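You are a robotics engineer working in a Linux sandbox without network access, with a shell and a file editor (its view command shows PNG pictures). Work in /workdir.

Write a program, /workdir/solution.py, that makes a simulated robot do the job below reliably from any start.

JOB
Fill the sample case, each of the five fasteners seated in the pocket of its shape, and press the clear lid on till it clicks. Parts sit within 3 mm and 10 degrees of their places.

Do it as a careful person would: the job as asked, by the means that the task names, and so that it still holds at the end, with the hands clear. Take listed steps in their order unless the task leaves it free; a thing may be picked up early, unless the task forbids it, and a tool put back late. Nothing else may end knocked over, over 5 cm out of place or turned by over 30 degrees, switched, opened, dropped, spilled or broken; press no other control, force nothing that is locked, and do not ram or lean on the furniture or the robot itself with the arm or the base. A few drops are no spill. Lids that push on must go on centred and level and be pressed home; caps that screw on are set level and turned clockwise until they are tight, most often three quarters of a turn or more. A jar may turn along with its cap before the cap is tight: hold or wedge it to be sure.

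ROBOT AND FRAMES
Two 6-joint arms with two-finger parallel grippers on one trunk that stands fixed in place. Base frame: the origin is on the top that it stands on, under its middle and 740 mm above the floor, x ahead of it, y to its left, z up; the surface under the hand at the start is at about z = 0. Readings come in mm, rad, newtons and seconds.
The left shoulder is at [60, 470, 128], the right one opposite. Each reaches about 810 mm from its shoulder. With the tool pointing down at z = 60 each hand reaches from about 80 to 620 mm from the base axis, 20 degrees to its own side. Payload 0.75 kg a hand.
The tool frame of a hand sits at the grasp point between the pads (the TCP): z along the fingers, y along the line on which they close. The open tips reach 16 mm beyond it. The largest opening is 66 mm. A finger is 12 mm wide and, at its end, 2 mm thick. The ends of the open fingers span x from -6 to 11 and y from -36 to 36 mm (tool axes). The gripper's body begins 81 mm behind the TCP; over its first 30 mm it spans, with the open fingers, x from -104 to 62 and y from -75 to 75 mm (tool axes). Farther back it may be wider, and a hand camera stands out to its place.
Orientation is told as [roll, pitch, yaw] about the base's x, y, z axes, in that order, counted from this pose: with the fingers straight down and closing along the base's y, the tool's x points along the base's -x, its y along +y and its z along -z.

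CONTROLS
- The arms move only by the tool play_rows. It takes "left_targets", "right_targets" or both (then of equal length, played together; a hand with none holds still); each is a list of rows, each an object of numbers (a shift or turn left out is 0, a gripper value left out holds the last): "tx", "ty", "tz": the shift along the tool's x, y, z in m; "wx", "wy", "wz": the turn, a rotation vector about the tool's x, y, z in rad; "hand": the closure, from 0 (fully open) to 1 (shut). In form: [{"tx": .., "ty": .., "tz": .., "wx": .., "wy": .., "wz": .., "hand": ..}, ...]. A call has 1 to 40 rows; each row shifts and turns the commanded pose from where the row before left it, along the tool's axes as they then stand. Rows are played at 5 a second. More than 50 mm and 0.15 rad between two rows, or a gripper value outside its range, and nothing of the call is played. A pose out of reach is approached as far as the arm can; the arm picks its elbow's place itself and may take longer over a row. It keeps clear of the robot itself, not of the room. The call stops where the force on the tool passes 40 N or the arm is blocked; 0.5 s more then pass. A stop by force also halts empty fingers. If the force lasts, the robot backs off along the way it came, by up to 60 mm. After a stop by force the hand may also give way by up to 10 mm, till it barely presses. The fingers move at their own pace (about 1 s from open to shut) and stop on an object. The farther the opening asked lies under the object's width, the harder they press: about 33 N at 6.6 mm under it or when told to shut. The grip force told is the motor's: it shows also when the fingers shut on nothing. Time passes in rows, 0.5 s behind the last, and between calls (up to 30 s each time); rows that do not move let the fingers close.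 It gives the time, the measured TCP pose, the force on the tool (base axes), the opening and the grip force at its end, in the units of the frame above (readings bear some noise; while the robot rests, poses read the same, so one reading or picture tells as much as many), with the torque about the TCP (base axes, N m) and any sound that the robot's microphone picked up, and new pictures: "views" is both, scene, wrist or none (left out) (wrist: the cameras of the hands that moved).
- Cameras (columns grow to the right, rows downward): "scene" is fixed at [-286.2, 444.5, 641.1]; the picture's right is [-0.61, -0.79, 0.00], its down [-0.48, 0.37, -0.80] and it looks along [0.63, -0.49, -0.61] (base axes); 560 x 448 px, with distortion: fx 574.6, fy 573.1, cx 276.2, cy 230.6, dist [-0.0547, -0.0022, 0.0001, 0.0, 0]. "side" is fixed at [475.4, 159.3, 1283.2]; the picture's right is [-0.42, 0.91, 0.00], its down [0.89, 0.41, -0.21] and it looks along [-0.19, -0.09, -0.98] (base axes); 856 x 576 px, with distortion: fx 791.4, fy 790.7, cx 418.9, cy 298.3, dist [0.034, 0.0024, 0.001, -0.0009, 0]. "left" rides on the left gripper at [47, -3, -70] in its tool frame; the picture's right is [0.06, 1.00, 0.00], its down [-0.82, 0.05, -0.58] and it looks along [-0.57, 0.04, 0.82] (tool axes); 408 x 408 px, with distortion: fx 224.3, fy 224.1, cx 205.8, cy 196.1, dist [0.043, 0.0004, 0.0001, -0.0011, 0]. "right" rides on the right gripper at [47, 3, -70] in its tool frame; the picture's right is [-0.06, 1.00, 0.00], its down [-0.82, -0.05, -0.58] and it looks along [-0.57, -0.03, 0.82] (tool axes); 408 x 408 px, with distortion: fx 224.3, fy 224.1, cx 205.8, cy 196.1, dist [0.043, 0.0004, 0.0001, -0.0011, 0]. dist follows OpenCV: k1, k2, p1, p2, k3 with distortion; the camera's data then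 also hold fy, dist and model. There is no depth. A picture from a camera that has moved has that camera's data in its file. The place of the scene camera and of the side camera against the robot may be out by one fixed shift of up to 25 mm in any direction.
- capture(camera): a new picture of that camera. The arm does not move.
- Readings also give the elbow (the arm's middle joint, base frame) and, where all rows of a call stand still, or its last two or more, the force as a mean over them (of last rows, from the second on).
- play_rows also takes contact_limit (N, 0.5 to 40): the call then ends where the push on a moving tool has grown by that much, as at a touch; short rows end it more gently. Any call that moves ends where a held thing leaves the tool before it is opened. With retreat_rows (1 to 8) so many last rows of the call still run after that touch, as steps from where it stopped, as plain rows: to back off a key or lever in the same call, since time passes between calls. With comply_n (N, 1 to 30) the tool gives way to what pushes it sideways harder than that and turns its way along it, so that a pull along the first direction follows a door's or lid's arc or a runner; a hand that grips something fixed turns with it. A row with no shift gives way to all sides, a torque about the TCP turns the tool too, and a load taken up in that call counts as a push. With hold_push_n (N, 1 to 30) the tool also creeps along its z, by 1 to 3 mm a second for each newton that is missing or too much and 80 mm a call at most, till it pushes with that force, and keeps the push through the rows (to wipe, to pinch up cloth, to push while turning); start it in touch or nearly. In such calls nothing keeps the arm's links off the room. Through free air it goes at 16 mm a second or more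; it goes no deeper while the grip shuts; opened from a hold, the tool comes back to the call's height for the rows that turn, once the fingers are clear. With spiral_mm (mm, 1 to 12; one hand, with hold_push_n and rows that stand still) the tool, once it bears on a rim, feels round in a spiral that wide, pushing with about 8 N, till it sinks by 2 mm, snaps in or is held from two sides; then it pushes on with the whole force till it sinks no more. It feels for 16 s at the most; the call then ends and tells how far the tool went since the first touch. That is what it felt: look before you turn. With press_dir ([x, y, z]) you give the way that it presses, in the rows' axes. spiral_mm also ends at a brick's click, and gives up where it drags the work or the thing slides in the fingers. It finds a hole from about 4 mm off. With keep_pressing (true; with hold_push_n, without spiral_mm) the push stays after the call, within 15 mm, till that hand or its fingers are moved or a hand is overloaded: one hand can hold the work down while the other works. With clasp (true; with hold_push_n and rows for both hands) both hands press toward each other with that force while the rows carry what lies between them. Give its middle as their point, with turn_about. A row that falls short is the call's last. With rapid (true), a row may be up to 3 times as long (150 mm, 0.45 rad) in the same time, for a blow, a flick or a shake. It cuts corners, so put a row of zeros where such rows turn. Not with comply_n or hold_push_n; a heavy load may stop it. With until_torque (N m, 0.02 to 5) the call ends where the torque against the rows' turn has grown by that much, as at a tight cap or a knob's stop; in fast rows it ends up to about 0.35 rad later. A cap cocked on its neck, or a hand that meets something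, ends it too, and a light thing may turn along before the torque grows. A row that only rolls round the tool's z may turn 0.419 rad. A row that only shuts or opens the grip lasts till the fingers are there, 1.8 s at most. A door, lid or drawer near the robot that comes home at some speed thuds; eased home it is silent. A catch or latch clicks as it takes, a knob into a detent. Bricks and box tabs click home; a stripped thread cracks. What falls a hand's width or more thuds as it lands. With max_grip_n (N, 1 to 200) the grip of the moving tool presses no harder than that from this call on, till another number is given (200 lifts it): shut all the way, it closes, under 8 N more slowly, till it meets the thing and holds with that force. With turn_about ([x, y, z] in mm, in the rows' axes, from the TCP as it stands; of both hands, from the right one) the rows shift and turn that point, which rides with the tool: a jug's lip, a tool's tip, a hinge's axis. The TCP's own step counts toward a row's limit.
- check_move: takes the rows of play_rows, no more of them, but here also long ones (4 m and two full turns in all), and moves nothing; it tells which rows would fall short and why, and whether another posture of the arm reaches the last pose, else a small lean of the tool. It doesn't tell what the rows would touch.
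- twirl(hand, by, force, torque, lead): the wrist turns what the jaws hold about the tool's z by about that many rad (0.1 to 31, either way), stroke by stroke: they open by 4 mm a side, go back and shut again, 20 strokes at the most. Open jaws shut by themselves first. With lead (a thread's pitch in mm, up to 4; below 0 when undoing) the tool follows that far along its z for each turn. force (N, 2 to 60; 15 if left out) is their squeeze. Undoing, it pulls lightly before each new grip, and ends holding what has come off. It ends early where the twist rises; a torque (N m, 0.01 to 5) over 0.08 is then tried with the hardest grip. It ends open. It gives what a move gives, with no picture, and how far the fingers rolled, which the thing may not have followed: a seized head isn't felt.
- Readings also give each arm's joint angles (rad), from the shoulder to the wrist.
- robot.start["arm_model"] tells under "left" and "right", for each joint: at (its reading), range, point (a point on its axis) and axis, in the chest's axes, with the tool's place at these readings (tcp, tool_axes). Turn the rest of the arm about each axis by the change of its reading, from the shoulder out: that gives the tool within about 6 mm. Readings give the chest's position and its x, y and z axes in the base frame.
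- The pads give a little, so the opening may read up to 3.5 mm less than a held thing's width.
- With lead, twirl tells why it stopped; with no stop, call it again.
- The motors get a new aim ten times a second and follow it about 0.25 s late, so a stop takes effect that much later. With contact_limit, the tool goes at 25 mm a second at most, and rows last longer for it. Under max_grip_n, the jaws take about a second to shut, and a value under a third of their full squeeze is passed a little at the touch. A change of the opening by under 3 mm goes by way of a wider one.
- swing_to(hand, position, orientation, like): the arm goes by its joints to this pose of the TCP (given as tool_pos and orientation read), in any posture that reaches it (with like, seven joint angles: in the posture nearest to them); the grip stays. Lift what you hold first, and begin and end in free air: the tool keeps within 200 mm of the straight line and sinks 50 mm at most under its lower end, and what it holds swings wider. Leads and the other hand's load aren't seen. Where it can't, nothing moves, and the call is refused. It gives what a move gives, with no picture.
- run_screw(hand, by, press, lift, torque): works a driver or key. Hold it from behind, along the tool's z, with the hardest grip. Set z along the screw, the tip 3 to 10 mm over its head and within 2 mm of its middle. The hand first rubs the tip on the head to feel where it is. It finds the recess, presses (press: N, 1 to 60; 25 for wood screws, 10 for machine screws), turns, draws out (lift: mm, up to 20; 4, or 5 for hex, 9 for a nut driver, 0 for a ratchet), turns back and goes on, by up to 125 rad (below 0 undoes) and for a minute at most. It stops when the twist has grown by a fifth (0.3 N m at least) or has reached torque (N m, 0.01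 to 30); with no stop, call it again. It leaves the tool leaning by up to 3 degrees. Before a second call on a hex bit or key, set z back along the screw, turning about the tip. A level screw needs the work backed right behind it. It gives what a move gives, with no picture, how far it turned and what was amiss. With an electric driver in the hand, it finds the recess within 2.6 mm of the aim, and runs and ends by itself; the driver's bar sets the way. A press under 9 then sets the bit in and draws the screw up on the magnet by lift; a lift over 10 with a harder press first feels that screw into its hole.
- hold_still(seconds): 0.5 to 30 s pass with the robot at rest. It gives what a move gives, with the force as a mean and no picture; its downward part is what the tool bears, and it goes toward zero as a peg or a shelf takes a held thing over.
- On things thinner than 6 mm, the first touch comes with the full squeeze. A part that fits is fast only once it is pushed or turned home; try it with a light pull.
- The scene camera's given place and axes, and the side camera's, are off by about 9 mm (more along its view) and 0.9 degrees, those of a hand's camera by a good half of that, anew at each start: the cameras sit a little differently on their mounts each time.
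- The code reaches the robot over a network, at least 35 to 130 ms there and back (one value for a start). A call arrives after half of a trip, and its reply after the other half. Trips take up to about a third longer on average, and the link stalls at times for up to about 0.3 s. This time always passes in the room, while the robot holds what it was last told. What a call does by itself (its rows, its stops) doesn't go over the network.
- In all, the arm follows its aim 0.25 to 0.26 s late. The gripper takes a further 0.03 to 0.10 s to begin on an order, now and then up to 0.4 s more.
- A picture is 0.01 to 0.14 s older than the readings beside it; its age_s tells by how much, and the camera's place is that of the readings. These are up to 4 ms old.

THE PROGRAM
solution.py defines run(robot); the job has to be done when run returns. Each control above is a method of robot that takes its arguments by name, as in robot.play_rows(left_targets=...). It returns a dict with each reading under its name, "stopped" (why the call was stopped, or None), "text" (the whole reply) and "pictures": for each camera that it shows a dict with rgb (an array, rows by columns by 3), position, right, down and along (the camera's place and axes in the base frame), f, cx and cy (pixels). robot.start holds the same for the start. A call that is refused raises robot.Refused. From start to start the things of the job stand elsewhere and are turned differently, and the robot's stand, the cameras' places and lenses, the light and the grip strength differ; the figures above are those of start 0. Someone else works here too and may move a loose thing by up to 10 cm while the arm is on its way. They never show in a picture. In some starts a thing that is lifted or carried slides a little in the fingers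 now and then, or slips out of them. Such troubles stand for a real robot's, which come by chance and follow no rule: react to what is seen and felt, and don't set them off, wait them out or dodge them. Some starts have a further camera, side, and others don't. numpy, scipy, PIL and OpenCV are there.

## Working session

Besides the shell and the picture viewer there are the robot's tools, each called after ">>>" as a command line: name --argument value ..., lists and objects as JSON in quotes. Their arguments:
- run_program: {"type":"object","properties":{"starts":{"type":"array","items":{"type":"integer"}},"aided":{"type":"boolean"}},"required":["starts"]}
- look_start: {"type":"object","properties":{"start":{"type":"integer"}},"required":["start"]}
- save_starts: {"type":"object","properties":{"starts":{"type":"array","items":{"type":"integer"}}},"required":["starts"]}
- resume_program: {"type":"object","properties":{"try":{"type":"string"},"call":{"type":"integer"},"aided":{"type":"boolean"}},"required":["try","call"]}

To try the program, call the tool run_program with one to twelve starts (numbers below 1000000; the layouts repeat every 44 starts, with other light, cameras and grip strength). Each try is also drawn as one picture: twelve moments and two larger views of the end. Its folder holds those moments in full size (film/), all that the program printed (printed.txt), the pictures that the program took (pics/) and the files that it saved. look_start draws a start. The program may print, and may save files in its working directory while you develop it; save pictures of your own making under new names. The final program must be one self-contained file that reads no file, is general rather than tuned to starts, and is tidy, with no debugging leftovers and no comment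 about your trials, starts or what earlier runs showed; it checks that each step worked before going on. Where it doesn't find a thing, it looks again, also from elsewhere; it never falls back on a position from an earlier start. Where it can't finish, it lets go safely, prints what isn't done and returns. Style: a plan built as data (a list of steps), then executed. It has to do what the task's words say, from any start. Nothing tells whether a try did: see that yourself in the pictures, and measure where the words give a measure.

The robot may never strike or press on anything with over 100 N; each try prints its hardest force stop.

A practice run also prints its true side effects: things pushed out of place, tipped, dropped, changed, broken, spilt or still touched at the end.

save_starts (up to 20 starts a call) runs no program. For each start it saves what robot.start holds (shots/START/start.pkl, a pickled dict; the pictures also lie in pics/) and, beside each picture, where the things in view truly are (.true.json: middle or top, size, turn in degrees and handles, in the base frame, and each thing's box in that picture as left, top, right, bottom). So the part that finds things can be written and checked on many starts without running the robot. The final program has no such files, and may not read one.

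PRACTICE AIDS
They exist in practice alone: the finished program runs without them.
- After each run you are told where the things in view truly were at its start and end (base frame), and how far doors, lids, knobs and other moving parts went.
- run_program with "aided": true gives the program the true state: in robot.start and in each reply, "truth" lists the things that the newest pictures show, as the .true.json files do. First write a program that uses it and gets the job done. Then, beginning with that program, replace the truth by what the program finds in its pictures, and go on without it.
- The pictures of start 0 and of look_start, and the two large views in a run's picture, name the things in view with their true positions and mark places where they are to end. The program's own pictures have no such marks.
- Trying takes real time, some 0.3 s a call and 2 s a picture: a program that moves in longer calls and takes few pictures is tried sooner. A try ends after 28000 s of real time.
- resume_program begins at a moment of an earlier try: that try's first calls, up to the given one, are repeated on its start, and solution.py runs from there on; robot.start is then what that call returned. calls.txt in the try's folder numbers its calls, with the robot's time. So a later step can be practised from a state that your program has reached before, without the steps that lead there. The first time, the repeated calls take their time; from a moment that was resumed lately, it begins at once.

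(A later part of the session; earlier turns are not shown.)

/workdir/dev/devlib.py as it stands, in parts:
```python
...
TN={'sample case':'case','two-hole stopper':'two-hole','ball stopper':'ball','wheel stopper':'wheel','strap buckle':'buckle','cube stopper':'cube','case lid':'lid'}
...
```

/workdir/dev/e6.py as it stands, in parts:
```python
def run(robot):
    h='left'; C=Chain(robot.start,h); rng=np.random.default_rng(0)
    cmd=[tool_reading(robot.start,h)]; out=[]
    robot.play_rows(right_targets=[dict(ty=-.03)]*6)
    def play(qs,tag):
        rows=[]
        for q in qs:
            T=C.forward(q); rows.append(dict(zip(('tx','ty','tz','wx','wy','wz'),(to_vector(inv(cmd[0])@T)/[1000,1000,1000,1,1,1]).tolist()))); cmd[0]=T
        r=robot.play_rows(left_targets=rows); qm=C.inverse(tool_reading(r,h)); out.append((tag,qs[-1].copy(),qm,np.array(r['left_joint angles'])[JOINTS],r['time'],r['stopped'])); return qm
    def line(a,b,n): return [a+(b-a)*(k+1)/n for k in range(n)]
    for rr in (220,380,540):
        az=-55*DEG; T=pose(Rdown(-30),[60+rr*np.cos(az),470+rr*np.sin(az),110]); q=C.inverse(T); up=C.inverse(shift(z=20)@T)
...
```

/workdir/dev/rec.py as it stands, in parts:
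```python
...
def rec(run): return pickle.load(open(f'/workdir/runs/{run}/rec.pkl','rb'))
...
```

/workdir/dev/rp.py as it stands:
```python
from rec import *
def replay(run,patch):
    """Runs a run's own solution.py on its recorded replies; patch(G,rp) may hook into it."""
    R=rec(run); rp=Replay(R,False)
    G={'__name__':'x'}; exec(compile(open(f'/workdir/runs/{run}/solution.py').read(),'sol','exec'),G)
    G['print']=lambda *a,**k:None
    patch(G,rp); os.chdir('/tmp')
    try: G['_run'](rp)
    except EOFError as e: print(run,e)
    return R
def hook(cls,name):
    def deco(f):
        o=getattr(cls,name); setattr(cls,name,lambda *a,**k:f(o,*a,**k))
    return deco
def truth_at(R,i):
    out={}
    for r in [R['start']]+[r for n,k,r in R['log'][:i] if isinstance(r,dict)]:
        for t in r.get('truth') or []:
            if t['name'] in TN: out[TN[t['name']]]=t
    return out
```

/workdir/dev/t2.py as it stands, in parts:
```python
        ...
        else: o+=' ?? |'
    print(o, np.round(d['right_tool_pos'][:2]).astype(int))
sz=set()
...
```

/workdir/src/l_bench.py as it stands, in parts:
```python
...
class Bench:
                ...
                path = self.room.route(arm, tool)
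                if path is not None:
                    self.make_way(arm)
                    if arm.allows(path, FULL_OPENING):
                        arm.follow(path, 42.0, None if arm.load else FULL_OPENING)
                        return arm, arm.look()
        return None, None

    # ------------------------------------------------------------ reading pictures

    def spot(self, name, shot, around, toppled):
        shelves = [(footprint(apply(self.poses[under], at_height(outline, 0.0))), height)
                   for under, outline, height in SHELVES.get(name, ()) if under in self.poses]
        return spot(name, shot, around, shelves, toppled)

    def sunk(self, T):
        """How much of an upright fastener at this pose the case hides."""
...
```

>>> run_program --starts '[12,32,34,35,41]' --aided true

```text
start 12: the program ran to its end; ended at 522 s after 299 calls; force stops 0; side effects: none; picture: runs/036_start12/film.png
truly, at the start (base frame, mm): sample case middle [217.0, 92.0, 11.0], turned 178.0 degrees; two-hole stopper middle [280.0, -87.0, 7.0], turned 129.0 degrees; ball stopper middle [260.0, 249.0, 11.0], turned 57.0 degrees; wheel stopper middle [370.0, 337.0, 7.0], turned -176.0 degrees; strap buckle middle [502.0, -31.0, 7.0], turned 125.0 degrees; cube stopper middle [447.0, 362.0, 11.0], turned -127.0 degrees; case lid middle [496.0, 136.0, 25.0], turned -94.0 degrees; scrap tray middle [335.0, -280.0, 13.0], turned -90.0 degrees; stock carton middle [655.0, 150.0, 50.0], turned -93.0 degrees; stock carton middle [645.0, 420.0, 60.0], turned -88.0 degrees
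truly, at the end (base frame, mm): sample case middle [217.0, 92.0, 11.0], turned 178.0 degrees; two-hole stopper middle [280.0, -87.0, 7.0], turned 129.0 degrees; ball stopper middle [276.0, 173.0, 11.0], turned 174.0 degrees; wheel stopper middle [370.0, 337.0, 7.0], turned -176.0 degrees; strap buckle middle [502.0, -31.0, 7.0], turned 125.0 degrees; cube stopper middle [447.0, 362.0, 11.0], turned -127.0 degrees; case lid middle [496.0, 136.0, 25.0], turned -94.0 degrees; dispenser foot middle [325.0, -480.0, 49.0], turned -90.0 degrees; scrap tray middle [335.0, -280.0, 13.0], turned -90.0 degrees; leaflet middle [604.0, -480.0, 133.0], turned -90.0 degrees; spool middle [305.0, -650.0, 29.0], turned -90.0 degrees; empty spool middle [415.0, -720.0, 29.0], turned -90.0 degrees; stock carton middle [655.0, 150.0, 50.0], turned -93.0 degrees; stock carton middle [645.0, 420.0, 60.0], turned -88.0 degrees
RES 10 grip 8 open 17.8 18.1 tilt 0 6 tips 6.8 3.9 lean 0
RES 200 grip 27 open 17.4 17.4 tilt 0 0 tips 6.5 6.5 lean 0
RES 10 grip 8 open 17.8 17.8 tilt 0 0 tips 6.2 6.2 lean 0
RES 200 grip 27 open 17.4 17.8 tilt 0 24 tips 6.1 2.8 lean 0
RES 10 grip 9 open 17.8 17.8 tilt 0 0 tips 7.0 7.0 lean 0
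RES 200 grip 27 open 17.4 17.4 tilt 0 1 tips 7.5 7.5 lean 0
RES 10 grip 8 open 17.8 18.1 tilt 1 10 tips 7.2 5.2 lean 0
RES 200 grip 27 open 17.4 17.4 tilt 0 1 tips 6.5 6.4 lean 0

start 32: the program ran to its end; ended at 435 s after 317 calls; force stops 0; side effects: none; picture: runs/036_start32/film.png
truly, at the start (base frame, mm): sample case middle [257.0, 125.0, 11.0], turned -35.0 degrees; two-hole stopper middle [263.0, -73.0, 7.0], turned 68.0 degrees; ball stopper middle [379.0, -134.0, 11.0], turned 127.0 degrees; wheel stopper middle [317.0, 295.0, 7.0], turned 136.0 degrees; strap buckle middle [489.0, -44.0, 7.0], turned 112.0 degrees; cube stopper middle [189.0, 293.0, 11.0], turned -126.0 degrees; case lid middle [472.0, 177.0, 25.0], turned -87.0 degrees; scrap tray middle [335.0, -280.0, 13.0], turned -90.0 degrees; stock carton middle [655.0, 150.0, 50.0], turned -93.0 degrees; stock carton middle [645.0, 420.0, 60.0], turned -88.0 degrees
truly, at the end (base frame, mm): sample case middle [257.0, 125.0, 11.0], turned -35.0 degrees; two-hole stopper middle [263.0, -73.0, 7.0], turned 68.0 degrees; ball stopper middle [245.0, 103.0, 25.0], turned 111.0 degrees; wheel stopper middle [317.0, 295.0, 7.0], turned 136.0 degrees; strap buckle middle [489.0, -44.0, 7.0], turned 112.0 degrees; cube stopper middle [189.0, 293.0, 11.0], turned -126.0 degrees; case lid middle [472.0, 177.0, 25.0], turned -87.0 degrees; dispenser foot middle [325.0, -480.0, 49.0], turned -90.0 degrees; scrap tray middle [335.0, -280.0, 13.0], turned -90.0 degrees; leaflet middle [604.0, -480.0, 133.0], turned -90.0 degrees; spool middle [305.0, -650.0, 29.0], turned -90.0 degrees; empty spool middle [415.0, -720.0, 29.0], turned -90.0 degrees
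RES 10 grip 9 open 17.9 17.9 tilt 1 12 tips 5.7 3.9 lean 20
RES 200 grip 28 open 17.4 17.4 tilt 1 1 tips 6.2 6.3 lean 0
RES 10 grip 8 open 17.9 17.9 tilt 1 0 tips 4.9 5.0 lean 0
RES 200 grip 28 open 17.4 17.4 tilt 0 0 tips 5.9 6.0 lean 0
RES 10 grip 9 open 17.9 17.9 tilt 0 0 tips 6.7 6.8 lean 0
RES 200 grip 28 open 17.4 17.4 tilt 0 0 tips 6.5 6.6 lean 0
RES 10 grip 8 open 17.9 17.9 tilt 0 1 tips 6.1 6.2 lean 0
RES 200 grip 28 open 17.4 17.4 tilt 1 1 tips 6.4 6.4 lean 0
trouble stopped in row 9 (left hand): the held thing left the tool; the commanded pose is now the measured one

start 34: the program ran to its end; ended at 491 s after 287 calls; force stops 0; side effects: none; picture: runs/036_start34/film.png
truly, at the start (base frame, mm): sample case middle [260.0, 203.0, 11.0], turned -150.0 degrees; two-hole stopper middle [244.0, -117.0, 7.0], turned -21.0 degrees; ball stopper middle [435.0, 237.0, 11.0], turned -106.0 degrees; wheel stopper middle [453.0, 322.0, 7.0], turned -124.0 degrees; strap buckle middle [344.0, 50.0, 7.0], turned 95.0 degrees; cube stopper middle [247.0, 352.0, 11.0], turned 119.0 degrees; case lid middle [453.0, 62.0, 25.0], turned 89.0 degrees; scrap tray middle [335.0, -280.0, 13.0], turned -90.0 degrees; stock carton middle [655.0, 150.0, 50.0], turned -93.0 degrees; stock carton middle [645.0, 420.0, 60.0], turned -88.0 degrees
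truly, at the end (base frame, mm): sample case middle [260.0, 203.0, 11.0], turned -150.0 degrees; two-hole stopper middle [244.0, -117.0, 7.0], turned -21.0 degrees; ball stopper middle [187.0, 273.0, 11.0], turned -12.0 degrees; wheel stopper middle [453.0, 322.0, 7.0], turned -124.0 degrees; strap buckle middle [344.0, 50.0, 7.0], turned 95.0 degrees; cube stopper middle [247.0, 352.0, 11.0], turned 119.0 degrees; case lid middle [453.0, 62.0, 25.0], turned 89.0 degrees; dispenser foot middle [325.0, -480.0, 49.0], turned -90.0 degrees; scrap tray middle [335.0, -280.0, 13.0], turned -90.0 degrees; leaflet middle [604.0, -480.0, 133.0], turned -90.0 degrees
RES 10 grip 9 open 17.8 17.8 tilt 0 1 tips 5.5 5.5 lean 0
RES 200 grip 32 open 17.2 17.2 tilt 0 0 tips 6.4 6.4 lean 0
RES 10 grip 9 open 17.8 17.8 tilt 0 0 tips 6.3 6.3 lean 0
RES 200 grip 32 open 17.2 17.2 tilt 0 0 tips 6.5 6.5 lean 0
RES 10 grip 8 open 17.8 17.8 tilt 0 0 tips 5.3 5.4 lean 0
RES 200 grip 32 open 17.2 17.4 tilt 1 8 tips 7.1 4.6 lean 0
RES 10 grip 9 open 17.8 17.8 tilt 0 1 tips 6.2 6.2 lean 0
RES 200 grip 32 open 17.2 17.2 tilt 0 0 tips 6.4 6.4 lean 0

start 35: the program ran to its end; ended at 402 s after 284 calls; force stops 0; side effects: none; picture: runs/036_start35/film.png
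truly, at the start (base frame, mm): sample case middle [422.0, 159.0, 11.0], turned 2.0 degrees; two-hole stopper middle [442.0, -12.0, 7.0], turned 1.0 degrees; ball stopper middle [248.0, 39.0, 11.0], turned -84.0 degrees; wheel stopper middle [341.0, 291.0, 7.0], turned 45.0 degrees; strap buckle middle [383.0, -124.0, 7.0], turned -135.0 degrees; cube stopper middle [219.0, -16.0, 11.0], turned -132.0 degrees; case lid middle [219.0, 248.0, 25.0], turned -89.0 degrees; scrap tray middle [335.0, -280.0, 13.0], turned -90.0 degrees; stock carton middle [645.0, 420.0, 60.0], turned -88.0 degrees; stock carton middle [655.0, 150.0, 50.0], turned -93.0 degrees
truly, at the end (base frame, mm): sample case middle [400.0, 102.0, 11.0], turned 1.0 degrees; two-hole stopper middle [442.0, -12.0, 7.0], turned 1.0 degrees; ball stopper middle [402.0, 212.0, 11.0], turned -78.0 degrees; wheel stopper middle [341.0, 291.0, 7.0], turned 45.0 degrees; strap buckle middle [383.0, -124.0, 7.0], turned -135.0 degrees; cube stopper middle [219.0, -16.0, 11.0], turned -132.0 degrees; case lid middle [219.0, 248.0, 25.0], turned -89.0 degrees; dispenser foot middle [325.0, -480.0, 49.0], turned -90.0 degrees; stock carton middle [655.0, 150.0, 50.0], turned -93.0 degrees; scrap tray middle [335.0, -280.0, 13.0], turned -90.0 degrees; leaflet middle [604.0, -480.0, 133.0], turned -90.0 degrees; spool middle [305.0, -650.0, 29.0], turned -90.0 degrees; stock carton middle [645.0, 420.0, 60.0], turned -88.0 degrees; empty spool middle [415.0, -720.0, 29.0], turned -90.0 degrees
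RES 10 grip 10 open 17.9 17.9 tilt 0 9 tips 5.7 1.0 lean 0
trouble the case isn't where it was
RES 10 grip 23 open 17.3 17.3 tilt 1 1 tips 5.0 5.0 lean 0
RES 200 grip 23 open 17.3 17.3 tilt 1 1 tips 5.9 5.9 lean 10
RES 10 grip 8 open 17.9 17.9 tilt 0 1 tips 4.9 4.9 lean 10
RES 200 grip 23 open 17.3 17.3 tilt 0 1 tips 6.6 6.6 lean 10
RES 10 grip 8 open 17.9 17.9 tilt 0 1 tips 6.0 6.0 lean 10
RES 200 grip 23 open 17.3 17.3 tilt 1 1 tips 6.3 6.3 lean 10

start 41: the program ran to its end; ended at 455 s after 307 calls; force stops 0; side effects: none; picture: runs/036_start41/film.png
truly, at the start (base frame, mm): sample case middle [222.0, 85.0, 11.0], turned 43.0 degrees; two-hole stopper middle [555.0, 9.0, 7.0], turned -42.0 degrees; ball stopper middle [521.0, -142.0, 11.0], turned -3.0 degrees; wheel stopper middle [163.0, 245.0, 7.0], turned 161.0 degrees; strap buckle middle [423.0, -52.0, 7.0], turned 49.0 degrees; cube stopper middle [333.0, 314.0, 11.0], turned -68.0 degrees; case lid middle [417.0, 104.0, 25.0], turned 88.0 degrees; scrap tray middle [335.0, -280.0, 13.0], turned -90.0 degrees; stock carton middle [655.0, 150.0, 50.0], turned -93.0 degrees; dispenser foot middle [325.0, -480.0, 49.0], turned -90.0 degrees
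truly, at the end (base frame, mm): sample case middle [222.0, 85.0, 11.0], turned 43.0 degrees; two-hole stopper middle [555.0, 9.0, 7.0], turned -42.0 degrees; ball stopper middle [310.0, 51.0, 11.0], turned -29.0 degrees; wheel stopper middle [163.0, 245.0, 7.0], turned 161.0 degrees; strap buckle middle [423.0, -52.0, 7.0], turned 49.0 degrees; cube stopper middle [333.0, 314.0, 11.0], turned -68.0 degrees; case lid middle [417.0, 104.0, 25.0], turned 88.0 degrees; dispenser foot middle [325.0, -480.0, 49.0], turned -90.0 degrees; scrap tray middle [335.0, -280.0, 13.0], turned -90.0 degrees; leaflet middle [612.0, -492.0, 133.0], turned -92.0 degrees; spool middle [305.0, -650.0, 29.0], turned -90.0 degrees; stock carton middle [655.0, 150.0, 50.0], turned -93.0 degrees; empty spool middle [415.0, -720.0, 29.0], turned -90.0 degrees
trouble the ball isn't where it was
RES 200 grip 33 open 17.4 17.4 tilt 1 1 tips 5.8 5.8 lean 30
RES 10 grip 9 open 18.0 18.0 tilt 0 0 tips 4.7 4.7 lean 10
RES 200 grip 33 open 17.1 17.1 tilt 1 0 tips 7.2 7.2 lean 0
RES 10 grip 10 open 17.7 17.7 tilt 0 1 tips 4.3 4.4 lean 0
RES 200 grip 33 open 17.1 17.1 tilt 1 2 tips 5.2 5.3 lean 0
RES 10 grip 9 open 17.7 17.7 tilt 0 1 tips 5.6 5.6 lean 0
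RES 200 grip 33 open 17.1 17.1 tilt 1 2 tips 6.6 6.6 lean 0
```

```bash
cd /workdir/dev; python - <<'EOF'
from rp import *
R=rec('035_start37')
for i,(n,k,r) in enumerate(R['log'],1):
    if 95<=i<=101: print(i,n,(r if isinstance(r,str) else r['text'])[:420].replace('\n',' | '))
R=rec('036_start41'); last=None
for i,(n,k,r) in enumerate(R['log'],1):
    if isinstance(r,dict) and 'right_tool_pos' in r and i<75:
        lf=[t for t in r.get('truth') or [] if 'leaflet' in t['name']] if r.get('pictures') else []
        if 'right_targets' in k: print(i,len(k['right_targets']),r['right_tool_pos'],np.round(r['right_orientation'],2),r['right_ft_force'],[(t['centre'],t['yaw']) for t in lf])
seen={}
for n,k,r in R['log']:
    if isinstance(r,dict):
        for t in r.get('truth') or []: seen.setdefault(t['name'],t)
for n,t in seen.items():
    if n not in TN: print(t)
EOF
```

```text
95 check_move left hand would fall short: row 4, 5, 6, 9, 10, 11, 12, 13 (row 4: the arm would meet the robot's body; short by 8.0 mm and 0.087 rad; no clear posture reaches the last pose from here)
96 check_move left hand would fall short: row 3, 4, 5, 6, 7, 8, 9, 10 (row 3: the arm would meet the robot's body; short by 21.0 mm and 0.244 rad; no clear posture reaches the last pose from here)
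97 check_move left hand would fall short: row 10, 11, 12, 13, 14, 15, 16, 17, 18, 19, 20 (row 10: the arm would meet the robot's body; short by 1.0 mm and 0.087 rad; no clear posture reaches the last pose from here)
98 check_move left hand would fall short: row 11, 12, 13, 14, 15, 16, 17, 18, 19, 20, 21 (row 11: the arm would meet the robot's body; short by 1.0 mm and 0.087 rad; no clear posture reaches the last pose from here)
99 check_move left hand would fall short: row 11, 12, 13, 14, 15, 16, 17, 18, 19, 20, 21 (row 11: the arm would meet the robot's body; short by 2.0 mm and 0.105 rad; no clear posture reaches the last pose from here)
100 check_move left hand would fall short: row 12, 13, 14, 15, 16, 17, 18, 19, 20, 21, 22 (row 12: the arm would meet the robot's body; short by 2.0 mm and 0.122 rad; no clear posture reaches the last pose from here)
101 check_move left hand would fall short: row 23, 26, 27, 28, 29, 30 (row 23: the arm would meet the robot's body; short by 4.0 mm and 0.017 rad; no clear posture reaches the last pose from here)
1 8 [371.3, -419.7, 235.6] [ 0.01  0.01 -0.  ] [6.9, 0.8, 3.9] []
18 7 [300.6, -211.5, 280.4] [ 0.01 -0.24  0.83] [1.5, 1.2, -2.8] []
19 1 [300.3, -210.7, 281.1] [ 0.01 -0.25  0.83] [1.3, 2.6, -2.5] [([604.0, -480.0, 133.0], -90.0)]
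20 7 [371.1, -420.7, 242.0] [ 0.02 -0.02  0.  ] [-0.5, 0.7, 2.7] []
32 18 [430.3, -90.5, 127.7] [ 0.    0.26 -1.78] [-7.0, -6.8, -2.0] []
33 1 [431.1, -89.6, 128.4] [ 0.    0.26 -1.79] [-5.4, -5.7, -1.7] [([604.0, -480.0, 133.0], -90.0)]
34 18 [372.0, -419.0, 236.7] [0.01 0.   0.  ] [7.2, 0.9, 2.1] []
46 18 [509.7, -185.5, 126.4] [-0.    0.26 -2.02] [-9.7, -4.7, -1.1] []
47 1 [511.3, -184.6, 126.7] [ 0.    0.26 -2.02] [-9.1, -4.2, -2.3] [([604.0, -480.0, 133.0], -90.0)]
49 1 [509.4, -169.5, 127.5] [-0.    0.27 -2.  ] [-9.4, -5.8, -2.2] []
50 1 [509.8, -169.3, 127.4] [-0.    0.27 -2.  ] [-8.2, -6.1, -2.3] [([604.0, -480.0, 133.0], -90.0)]
52 25 [198.5, 23.1, 183.6] [ 0.01 -0.25  1.24] [2.7, 7.5, -0.4] []
53 1 [198.2, 22.3, 184.0] [ 0.01 -0.25  1.24] [3.9, 11.4, 3.2] []
55 20 [201.7, 62.9, 208.6] [-0.    0.28 -2.44] [-1.4, -10.9, -4.1] []
56 1 [201.8, 62.9, 208.6] [-0.    0.28 -2.44] [-2.1, -9.8, -2.7] []
58 25 [520.4, -141.9, 83.5] [ 0.   -0.34  0.47] [7.3, 6.2, -0.9] []
59 1 [520.3, -141.8, 83.6] [ 0.   -0.34  0.47] [7.8, 6.0, -0.3] [([604.0, -480.0, 133.0], -90.0)]
60 3 [518.2, -140.8, 50.9] [ 0.01 -0.36  0.48] [1.2, 0.7, 3.5] []
61 1 [518.2, -140.8, 50.4] [ 0.01 -0.36  0.48] [1.2, 0.9, 3.1] [([604.0, -480.0, 133.0], -90.0)]
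62 4 [517.5, -140.4, 84.8] [ 0.01 -0.36  0.48] [0.4, 0.8, -5.2] []
64 2 [493.0, -159.5, 114.0] [ 0.01 -0.25  0.56] [3.9, 3.8, -2.5] []
65 1 [492.7, -159.7, 114.2] [ 0.01 -0.25  0.56] [3.2, 3.6, -2.6] [([604.0, -480.0, 133.0], -90.0)]
67 5 [419.4, -212.5, 280.9] [ 0.01 -0.25  0.55] [0.6, 0.3, -4.2] []
68 1 [419.0, -212.9, 281.1] [ 0.01 -0.25  0.55] [1.0, 0.4, -5.1] [([604.0, -480.0, 133.0], -90.0)]
70 7 [545.8, -179.4, 118.7] [ 0.05 -0.53 -0.12] [0.4, 0.0, 2.6] []
71 1 [545.9, -179.4, 118.2] [ 0.05 -0.54 -0.12] [1.2, 1.5, 3.4] [([604.0, -480.0, 133.0], -90.0)]
73 8 [599.7, -179.0, 95.1] [ 0.03 -0.52  0.53] [-9.5, -3.4, 1.1] []
74 1 [600.7, -178.9, 95.4] [ 0.03 -0.53  0.52] [-6.2, -1.9, 2.0] [([610.0, -480.0, 133.0], -91.0)]
{'name': 'dispenser foot', 'centre': [325.0, -480.0, 49.0], 'size': [130.0, 130.0, 98.0], 'yaw': -90.0, 'tilt': 0, 'foot_top_z': [0.0, 98.0]}
{'name': 'scrap tray', 'centre': [335.0, -280.0, 13.0], 'size': [140.0, 140.0, 25.0], 'yaw': -90.0, 'tilt': 0, 'foot_top_z': [0.0, 25.0]}
{'name': 'leaflet', 'centre': [604.0, -480.0, 133.0], 'size': [420.0, 193.0, 265.0], 'yaw': -90.0, 'tilt': 0, 'foot_top_z': [0.0, 265.0]}
{'name': 'spool', 'centre': [305.0, -650.0, 29.0], 'size': [56.0, 53.0, 58.0], 'yaw': -90.0, 'tilt': 0, 'foot_top_z': [0.0, 58.0]}
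{'name': 'empty spool', 'centre': [415.0, -720.0, 29.0], 'size': [56.0, 53.0, 58.0], 'yaw': -90.0, 'tilt': 0, 'foot_top_z': [0.0, 58.0]}
{'name': 'stock carton', 'centre': [655.0, 150.0, 50.0], 'size': [180.0, 120.0, 100.0], 'yaw': -93.0, 'tilt': 0, 'foot_top_z': [0.0, 100.0]}
```

View /workdir/start0/pics/000_scene.png

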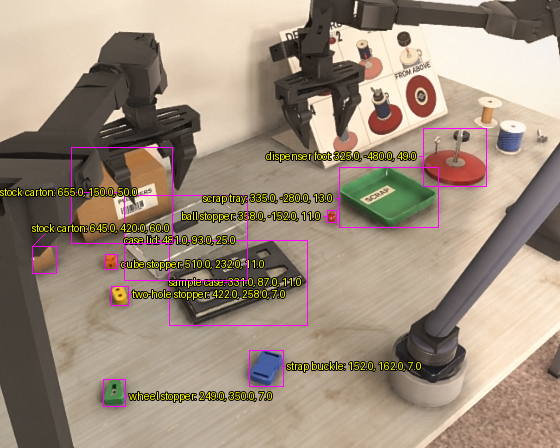

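```bash
cd /workdir; ls; wc -l src/*; ls runs | tail -20; cat dev/mk.sh dev/mk2.sh
```

```text
bak
dev
pics
runs
shots
solution.py
src
start0
view
  157 src/a_geom.py
  139 src/b_shot.py
   67 src/c_fingers.py
  103 src/d_case.py
  106 src/e_parts.py
   41 src/f_lid.py
   26 src/f_solids.py
   66 src/g_kin.py
   65 src/h_world.py
  199 src/i_arm.py
  104 src/j_room.py
  104 src/k_spot.py
  247 src/l_bench.py
   87 src/m_grips.py
  317 src/n_job.py
   34 src/o_run.py
 1862 total
034_start12
034_start17
034_start26
034_start27
034_start30
034_start32
035_start31
035_start34
035_start35
035_start36
035_start37
035_start38
035_start41
035_start42
035_start43
036_start12
036_start32
036_start34
036_start35
036_start41
#!/bin/bash
# experiment build: library + recorder + given file
cat /workdir/src/[a-y]_*.py /workdir/dev/devlib.py /workdir/dev/$1 > /workdir/solution.py
#!/bin/bash
# experiment with its own run(), logged
cat /workdir/src/[a-y]_*.py /workdir/dev/devlib.py /workdir/dev/$1 /workdir/dev/log.py > /workdir/solution.py
```

```bash
cd /workdir; cat src/n_job.py src/o_run.py
```

```text
# ---------------------------------------------------------------- the job

TIPS = np.array([PAD_X, 0.0, TIP_Z])
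HARDEST_PRESS = 36.0
FOOT_ROOM = 116.0
MOST_LEAN = 6.5 * DEG


class Job(Bench):
    """The steps of the job; achieved and seated tell what holds so far."""

    def __init__(self, robot):
        super().__init__(robot)
        self.achieved = set()

    # ------------------------------------------------------------ taking hold

    def reaches(self, arm, tool, opening):
        """Whether there is a way to above a pose and down to it."""
        above = shift(z=HOVER) @ tool
        path, down = self.room.route(arm, above), arm.line(above, tool)
        if path is None or down is None:
            return False
        self.make_way(arm)
        return arm.allows(np.r_[path, down], opening)

    def fetch(self, name):
        """Finds a thing and takes it, unless a hand has it already; gives that hand's arm."""
        for arm in self.arms:
            if arm.load == name:
                return arm
        self.free_hands()
        self.see_neighbours(name, *self.find(name))
        if name == "ball" and not stands(self.poses[name]):
            self.world.put(name, self.see_lean())
        for _, hold in Chooser(self, name).holds(self.poses[name])[:12]:
            if hold.arm not in self.tuned:
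                self.tune(hold.arm)
            if self.reaches(hold.arm, self.poses[name] @ hold.tool, hold.opening):
                self.pick(name, hold)
                return hold.arm
        raise Trouble(f"no way to take the {name}")

    def grasp(self, name, hold):
        """Comes down on a thing, looking on the way, and shuts the fingers on it."""
        arm, planned = hold.arm, self.poses[name]

        def goal(height):
            tool = self.poses[name] @ hold.tool
            floor = CASE_TOP * raised(name, self.poses[name])
            return shift(z=height + max(floor + 1.0 - lowest(tool, finger_points(hold.opening)), 0.0)) @ tool

        self.travel(arm, goal(HOVER))
        if not self.follow_up(name, arm, arm.look()) or moved(planned, self.poses[name]):
            raise Trouble(f"the {name} isn't where it was")
        arm.move(goal(SOLIDS[name][-1][:, 2].max() - hold.tips + 9), 15.0, hold.opening)
        if not self.track(name, arm, arm.look()):
            raise Trouble(f"the {name} isn't where it was")
        arm.move(goal(8.0), 8.0)
        arm.lower(goal(0.5), TIPS)
        if arm.miss(goal(0.0), TIPS)[2] < -1.2:
            arm.move(goal(0.0))
        arm.set_fingers(0.0)
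        arm.hold = hold
        if not -4.5 < arm.opening - hold.width < 2.5:
            self.release(arm)
            raise Trouble(f"the fingers missed the {name}")

    def pick(self, name, hold):
        self.grasp(name, hold)
        arm = hold.arm
        lying, squared = inv(arm.tool) @ self.poses[name], inv(hold.tool)
        arm.load, arm.load_pose = name, pose(squared[:3, :3], (lying[0, 3], 0.0, lying[2, 3]))
        standing = stands(self.poses.pop(name))
        doubt = ((1.5, 1.5, 0.3), (1.0, 1.0, 3.0)) if standing else (2.0, 6.0)
        arm.load_known = self.see_load(arm, arm.look(), *doubt) and (standing or name == "ball")

    def see_load(self, arm, shot, slide=0.4, twist=0.7):
        """Refits where the load sits in the hand, allowing for a slip once it is off the table; False if it doesn't show."""
        guess = arm.mount @ arm.load_pose
        fit = self.fit(arm.load, shot, guess, spread(slide, twist))
        if fit.share < 0.8 and raised(arm.load, shot.pose @ guess):
            slid = self.fit_rolled([shot], shot.pose @ guess) if arm.load == "ball" else self.fit(arm.load, shot, guess, spread(3.0, 8.0))
            fit = slid if slid.share > fit.share + 0.1 else fit
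        if fit.share < LEAST_SHARE[arm.load]:
            return False
        arm.load_pose = inv(arm.mount) @ fit.T
        for piece in SCREENS[arm.load]:
            shot.hide(apply(fit.T, piece))
        return True

    @staticmethod
    def tips_over(arm):
        """How far the fingertips are above the load's underside."""
        return lowest(inv(arm.load_pose), finger_points(arm.opening))

    def well_held(self, arm):
        """Whether the load can go far enough into its place before the fingertips meet the case."""
        return arm.load_known and self.tips_over(arm) > 3.6

    # ------------------------------------------------------------ letting go

    @staticmethod
    def release(arm):
        arm.ease_off(TIPS)
        arm.load = None
        arm.set_fingers(min(max(arm.hold.opening, arm.opening + 12), FULL_OPENING))
        arm.move(shift(z=45) @ arm.tool)

    def let_go(self, arm):
        name, T = arm.load, arm.tool @ arm.load_pose
        self.world.put(name, T if raised(name, T) or tilt_of(T) > 45 * DEG else levelled(T, 0.0))
        self.release(arm)

    def set_down(self, arm):
        """Leaves the load at a free place on the table, or else on whatever is under it."""
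        def tool(at, height):
            return shift(z=height) @ at @ inv(arm.load_pose)

        spots = Chooser(self, arm.load).spots(arm.hold)[:12]
        place = next((at for _, at in spots if self.reaches(arm, tool(at, 0.0), arm.hold.opening)), None)
        if place is None:
            place = shift(z=-lowest(arm.tool @ arm.load_pose, HULLS[arm.load])) @ arm.tool @ arm.load_pose
            arm.move(tool(place, HOVER))
        else:
            self.travel(arm, tool(place, HOVER))
            self.see_load(arm, arm.look())
            arm.move(tool(place, 14.0))
        arm.lower(tool(place, -2.0), TIPS)
        self.let_go(arm)

    def free_hands(self):
        for arm in self.arms:
            if arm.load:
                self.set_down(arm)

    def recover(self):
        """Takes note of a load that is lost, and lifts the hands clear of the things."""
        for arm in self.arms:
            if arm.load:
                with suppress(Trouble):
                    arm.set_fingers(0.0)
                if arm.opening < 0.4 * arm.hold.width:
                    self.world.put(arm.load, levelled(arm.tool @ arm.load_pose, 0.0), 60.0, 90.0)
                    self.achieved.discard("checked")
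                    arm.load = None
            height = lowest(arm.tool @ arm.load_pose, HULLS[arm.load]) if arm.load else lowest(arm.tool, finger_points(arm.opening))
            if height < 60:
                arm.move(shift(z=70 - height) @ arm.tool)

    # ------------------------------------------------------------ bringing home

    def sight(self, arm):
        """Takes a picture; refits the load in the hand and the case under it."""
        shot = arm.look()
        if not self.see_load(arm, shot):
            arm.load_known = False
            raise Trouble(f"the {arm.load} has shifted in the hand")
        before = self.poses["case"]
        if not self.follow_up("case", arm, shot):
            self.recover()
            self.find("case", [arm])
        elif not moved(before, self.poses["case"]):
            return
        raise Trouble("the case isn't where it was")

    def over(self, arm, place, height):
        """The tool's pose with the load so high above a place in the case."""
        return self.poses["case"] @ shift(z=height) @ place @ inv(arm.load_pose)

    def offset(self, arm, place):
        """How far the load is from a place in the case: shifts and turns."""
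        return to_vector(inv(self.poses["case"] @ place) @ arm.tool @ arm.load_pose)

    def carry(self, name):
        """Brings a thing above its place, by way of the table where it has to be taken anew; gives the arm and the place."""
        for _ in range(4):
            arm = self.fetch(name)
            chooser = Chooser(self, name)
            homes = [place for cost, place in chooser.homes(arm.hold) if cost <= chooser.detour and self.well_held(arm)]
            place = next((place for place in homes if self.reaches(arm, self.over(arm, place, 0.0), arm.hold.opening)), None)
            if place is not None:
                self.travel(arm, self.over(arm, place, HOVER))
                self.sight(arm)
                if self.well_held(arm):
                    return arm, place
            self.set_down(arm)
        raise Trouble(f"no way to the case with the {name}")

    def enter(self, arm, place):
        """Lowers the load well past the case's top, looking and correcting on the way."""
        rim, point = CASE_TOP - place[2, 3], arm.load_pose[:3, 3]
        for _ in range(3):
            arm.move(self.over(arm, place, rim + 18))
            self.sight(arm)
            arm.move(self.over(arm, place, rim + 9), 6.0)
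            arm.lower(self.over(arm, place, rim + 4), point)
            self.sight(arm)
            depth = np.clip(self.tips_over(arm) - 0.8, 3.0, 4.0)
            arm.ease_in(self.over(arm, place, rim - depth), point, 0.004 if arm.load == "lid" else 0.012)
            self.world.loosen("case", 1.0, 0.5)
            self.sight(arm)
            offset = self.offset(arm, place)
            if offset[2] < rim - 2.4 and np.linalg.norm(offset[:2]) < 3.0:
                return
        arm.load_known = False
        raise Trouble(f"the {arm.load} doesn't go in")

    def see_seat(self, name, arm, shot):
        """Whether a fastener shows seated where it was left; refines its place as a mark on the case."""
        case = self.expect("case", arm, shot)[0]
        fit = self.fit(name, shot, case @ self.seated[name], spread((1.5, 1.5, 0.3), (1.0, 1.0, 4.0)))
        seat = levelled(inv(case) @ fit.T, POCKET_FLOOR)
        if fit.share < LEAST_SHARE[name] or apart(seat, shift(*POCKETS[name][0])) > 3.0:
            return False
        self.seated[name] = seat
        return True

    # ------------------------------------------------------------ shifting the case

    def crowding(self):
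        """The shift that takes the case to where its lid passes the arms' feet; None if it needs none."""
        rim = apply(self.poses["case"], at_height(along_outline(LID, 2.0)[0], 0.0))[:, :2]
        away = min((point - arm.chain.shoulder[:2] for arm in self.arms for point in rim), key=np.linalg.norm)
        lack = FOOT_ROOM - np.linalg.norm(away)
        return shift(*(lack + 9) * unit(away)) if lack > 0 else None

    def draw_case(self, by):
        """Draws the case along the table by a bridge between two empty pockets."""
        prisms, case = self.room.prisms(["case"]), self.poses["case"]
        holds = [Hold("case", arm, angle, width, lean, (lean / (20 * DEG)) ** 2, middle)
                 for arm in self.tuned for middle, width in BRIDGES for angle in (0, 180) for lean in LEANS]
        for _, hold in ranked([(hold.cost + self.room.cost(hold.arm, case @ hold.tool, hold.opening, prisms), hold) for hold in holds]):
            arm, tool = hold.arm, case @ hold.tool
            if self.reaches(arm, tool, hold.opening) and self.room.cost(arm, by @ tool, hold.opening, prisms) < np.inf:
                self.grasp("case", hold)
                self.world.put("case", by @ self.poses["case"])
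                arm.move(shift(z=2) @ by @ arm.tool, 5.0)
                self.release(arm)
                return
        raise Trouble("no way to shift the case")

    # ------------------------------------------------------------ the steps

    def get_bearings(self):
        self.survey()
        self.achieved.add("found")

    def make_room(self):
        for _ in range(3):
            self.find("case")
            by = self.crowding()
            if by is None:
                self.achieved.add("room")
                return
            self.draw_case(by)
        raise Trouble("the case stays too near an arm's foot")

    def stow(self, name):
        arm, place = self.carry(name)
        self.enter(arm, place)
        arm.lower(self.over(arm, place, -0.6), arm.load_pose[:3, 3])
        self.let_go(arm)
        self.seated[name] = place
        self.world.loosen("case", 1.0, 0.5)
        shot = arm.look()
        if not (self.track("case", arm, shot) and self.see_seat(name, arm, shot) or self.see_seat(name, *self.find("case"))):
            del self.seated[name]
            raise Trouble(f"the {name} isn't seated")

    def check_filling(self):
        """Looks at the uncovered case till each fastener has shown seated from two sides, and the ball upright."""
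        self.free_hands()
        self.find("lid")
        if not stands(self.poses["lid"]):
            self.set_down(self.fetch("lid"))
        unlike, sightings = None, Counter()
        for _ in range(3):
            arm, shot = self.look_for("case", None, unlike) or self.find("case")
            unlike = arm.tool
            sightings.update(name for name in PARTS if self.see_seat(name, arm, shot))
            astray = [name for name in PARTS if sightings[name] < 2]
            if not astray:
                break
        if not astray and tilt_of(self.see_lean()) > MOST_LEAN:
            astray = ["ball"]
        for name in astray:
            del self.seated[name]
        if astray:
            raise Trouble("not seated: " + ", ".join(astray))
        self.achieved.add("checked")

    def close(self):
        arm, place = self.carry("lid")
        self.enter(arm, place)
        arm.heard_click = False
        with suppress(Trouble):
            for _ in range(30):
                if arm.force[2] > HARDEST_PRESS or arm.heard_click and self.offset(arm, place)[2] < 2.0:
                    break
                arm.sink(arm.load_pose[:3, 3], 1.5)
        if not arm.heard_click:
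            self.achieved.discard("checked")
            raise Trouble("the lid hasn't clicked home")
        self.achieved.add("closed")
        self.let_go(arm)

    def withdraw(self):
        for arm in self.arms:
            if arm.load and "closed" in self.achieved:
                self.let_go(arm)
        self.free_hands()
        for arm in self.arms:
            self.park(arm)
        self.achieved.add("clear")


# ---------------------------------------------------------------- the plan

Step = namedtuple("Step", "title action arguments needs achieves")
PLAN = [
    Step("find the things", Job.get_bearings, (), (), "found"),
    Step("make room round the case", Job.make_room, (), ("found",), "room"),
    *(Step(f"seat the {name}", Job.stow, (name,), ("found",), name) for name in PARTS),
    Step("check the filling", Job.check_filling, (), tuple(PARTS), "checked"),
    Step("press the lid on", Job.close, (), ("checked",), "closed"),
    Step("take the hands clear", Job.withdraw, (), (), "clear"),
]
TRIES = 8


def run(robot):
    """Takes the first step whose result doesn't hold, again and again, till none is left that may be tried."""
    job, failures, troubled = Job(robot), Counter(), False
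    while True:
        holds = job.achieved.union(job.seated)
        undone = [step for step in PLAN if step.achieves not in holds]
        step = next((step for step in undone if holds.issuperset(step.needs) and failures[step] < TRIES), None)
        if step is None:
            break
        try:
            if troubled:
                job.recover()
                troubled = False
            else:
                step.action(job, *step.arguments)
        except Trouble as trouble:
            print(f"{step.title}: {trouble}")
            failures[step] += 1
            troubled = True
    print("Not done: " + "; ".join(step.title for step in undone) if undone else "The case is filled and its lid has clicked home.")
```

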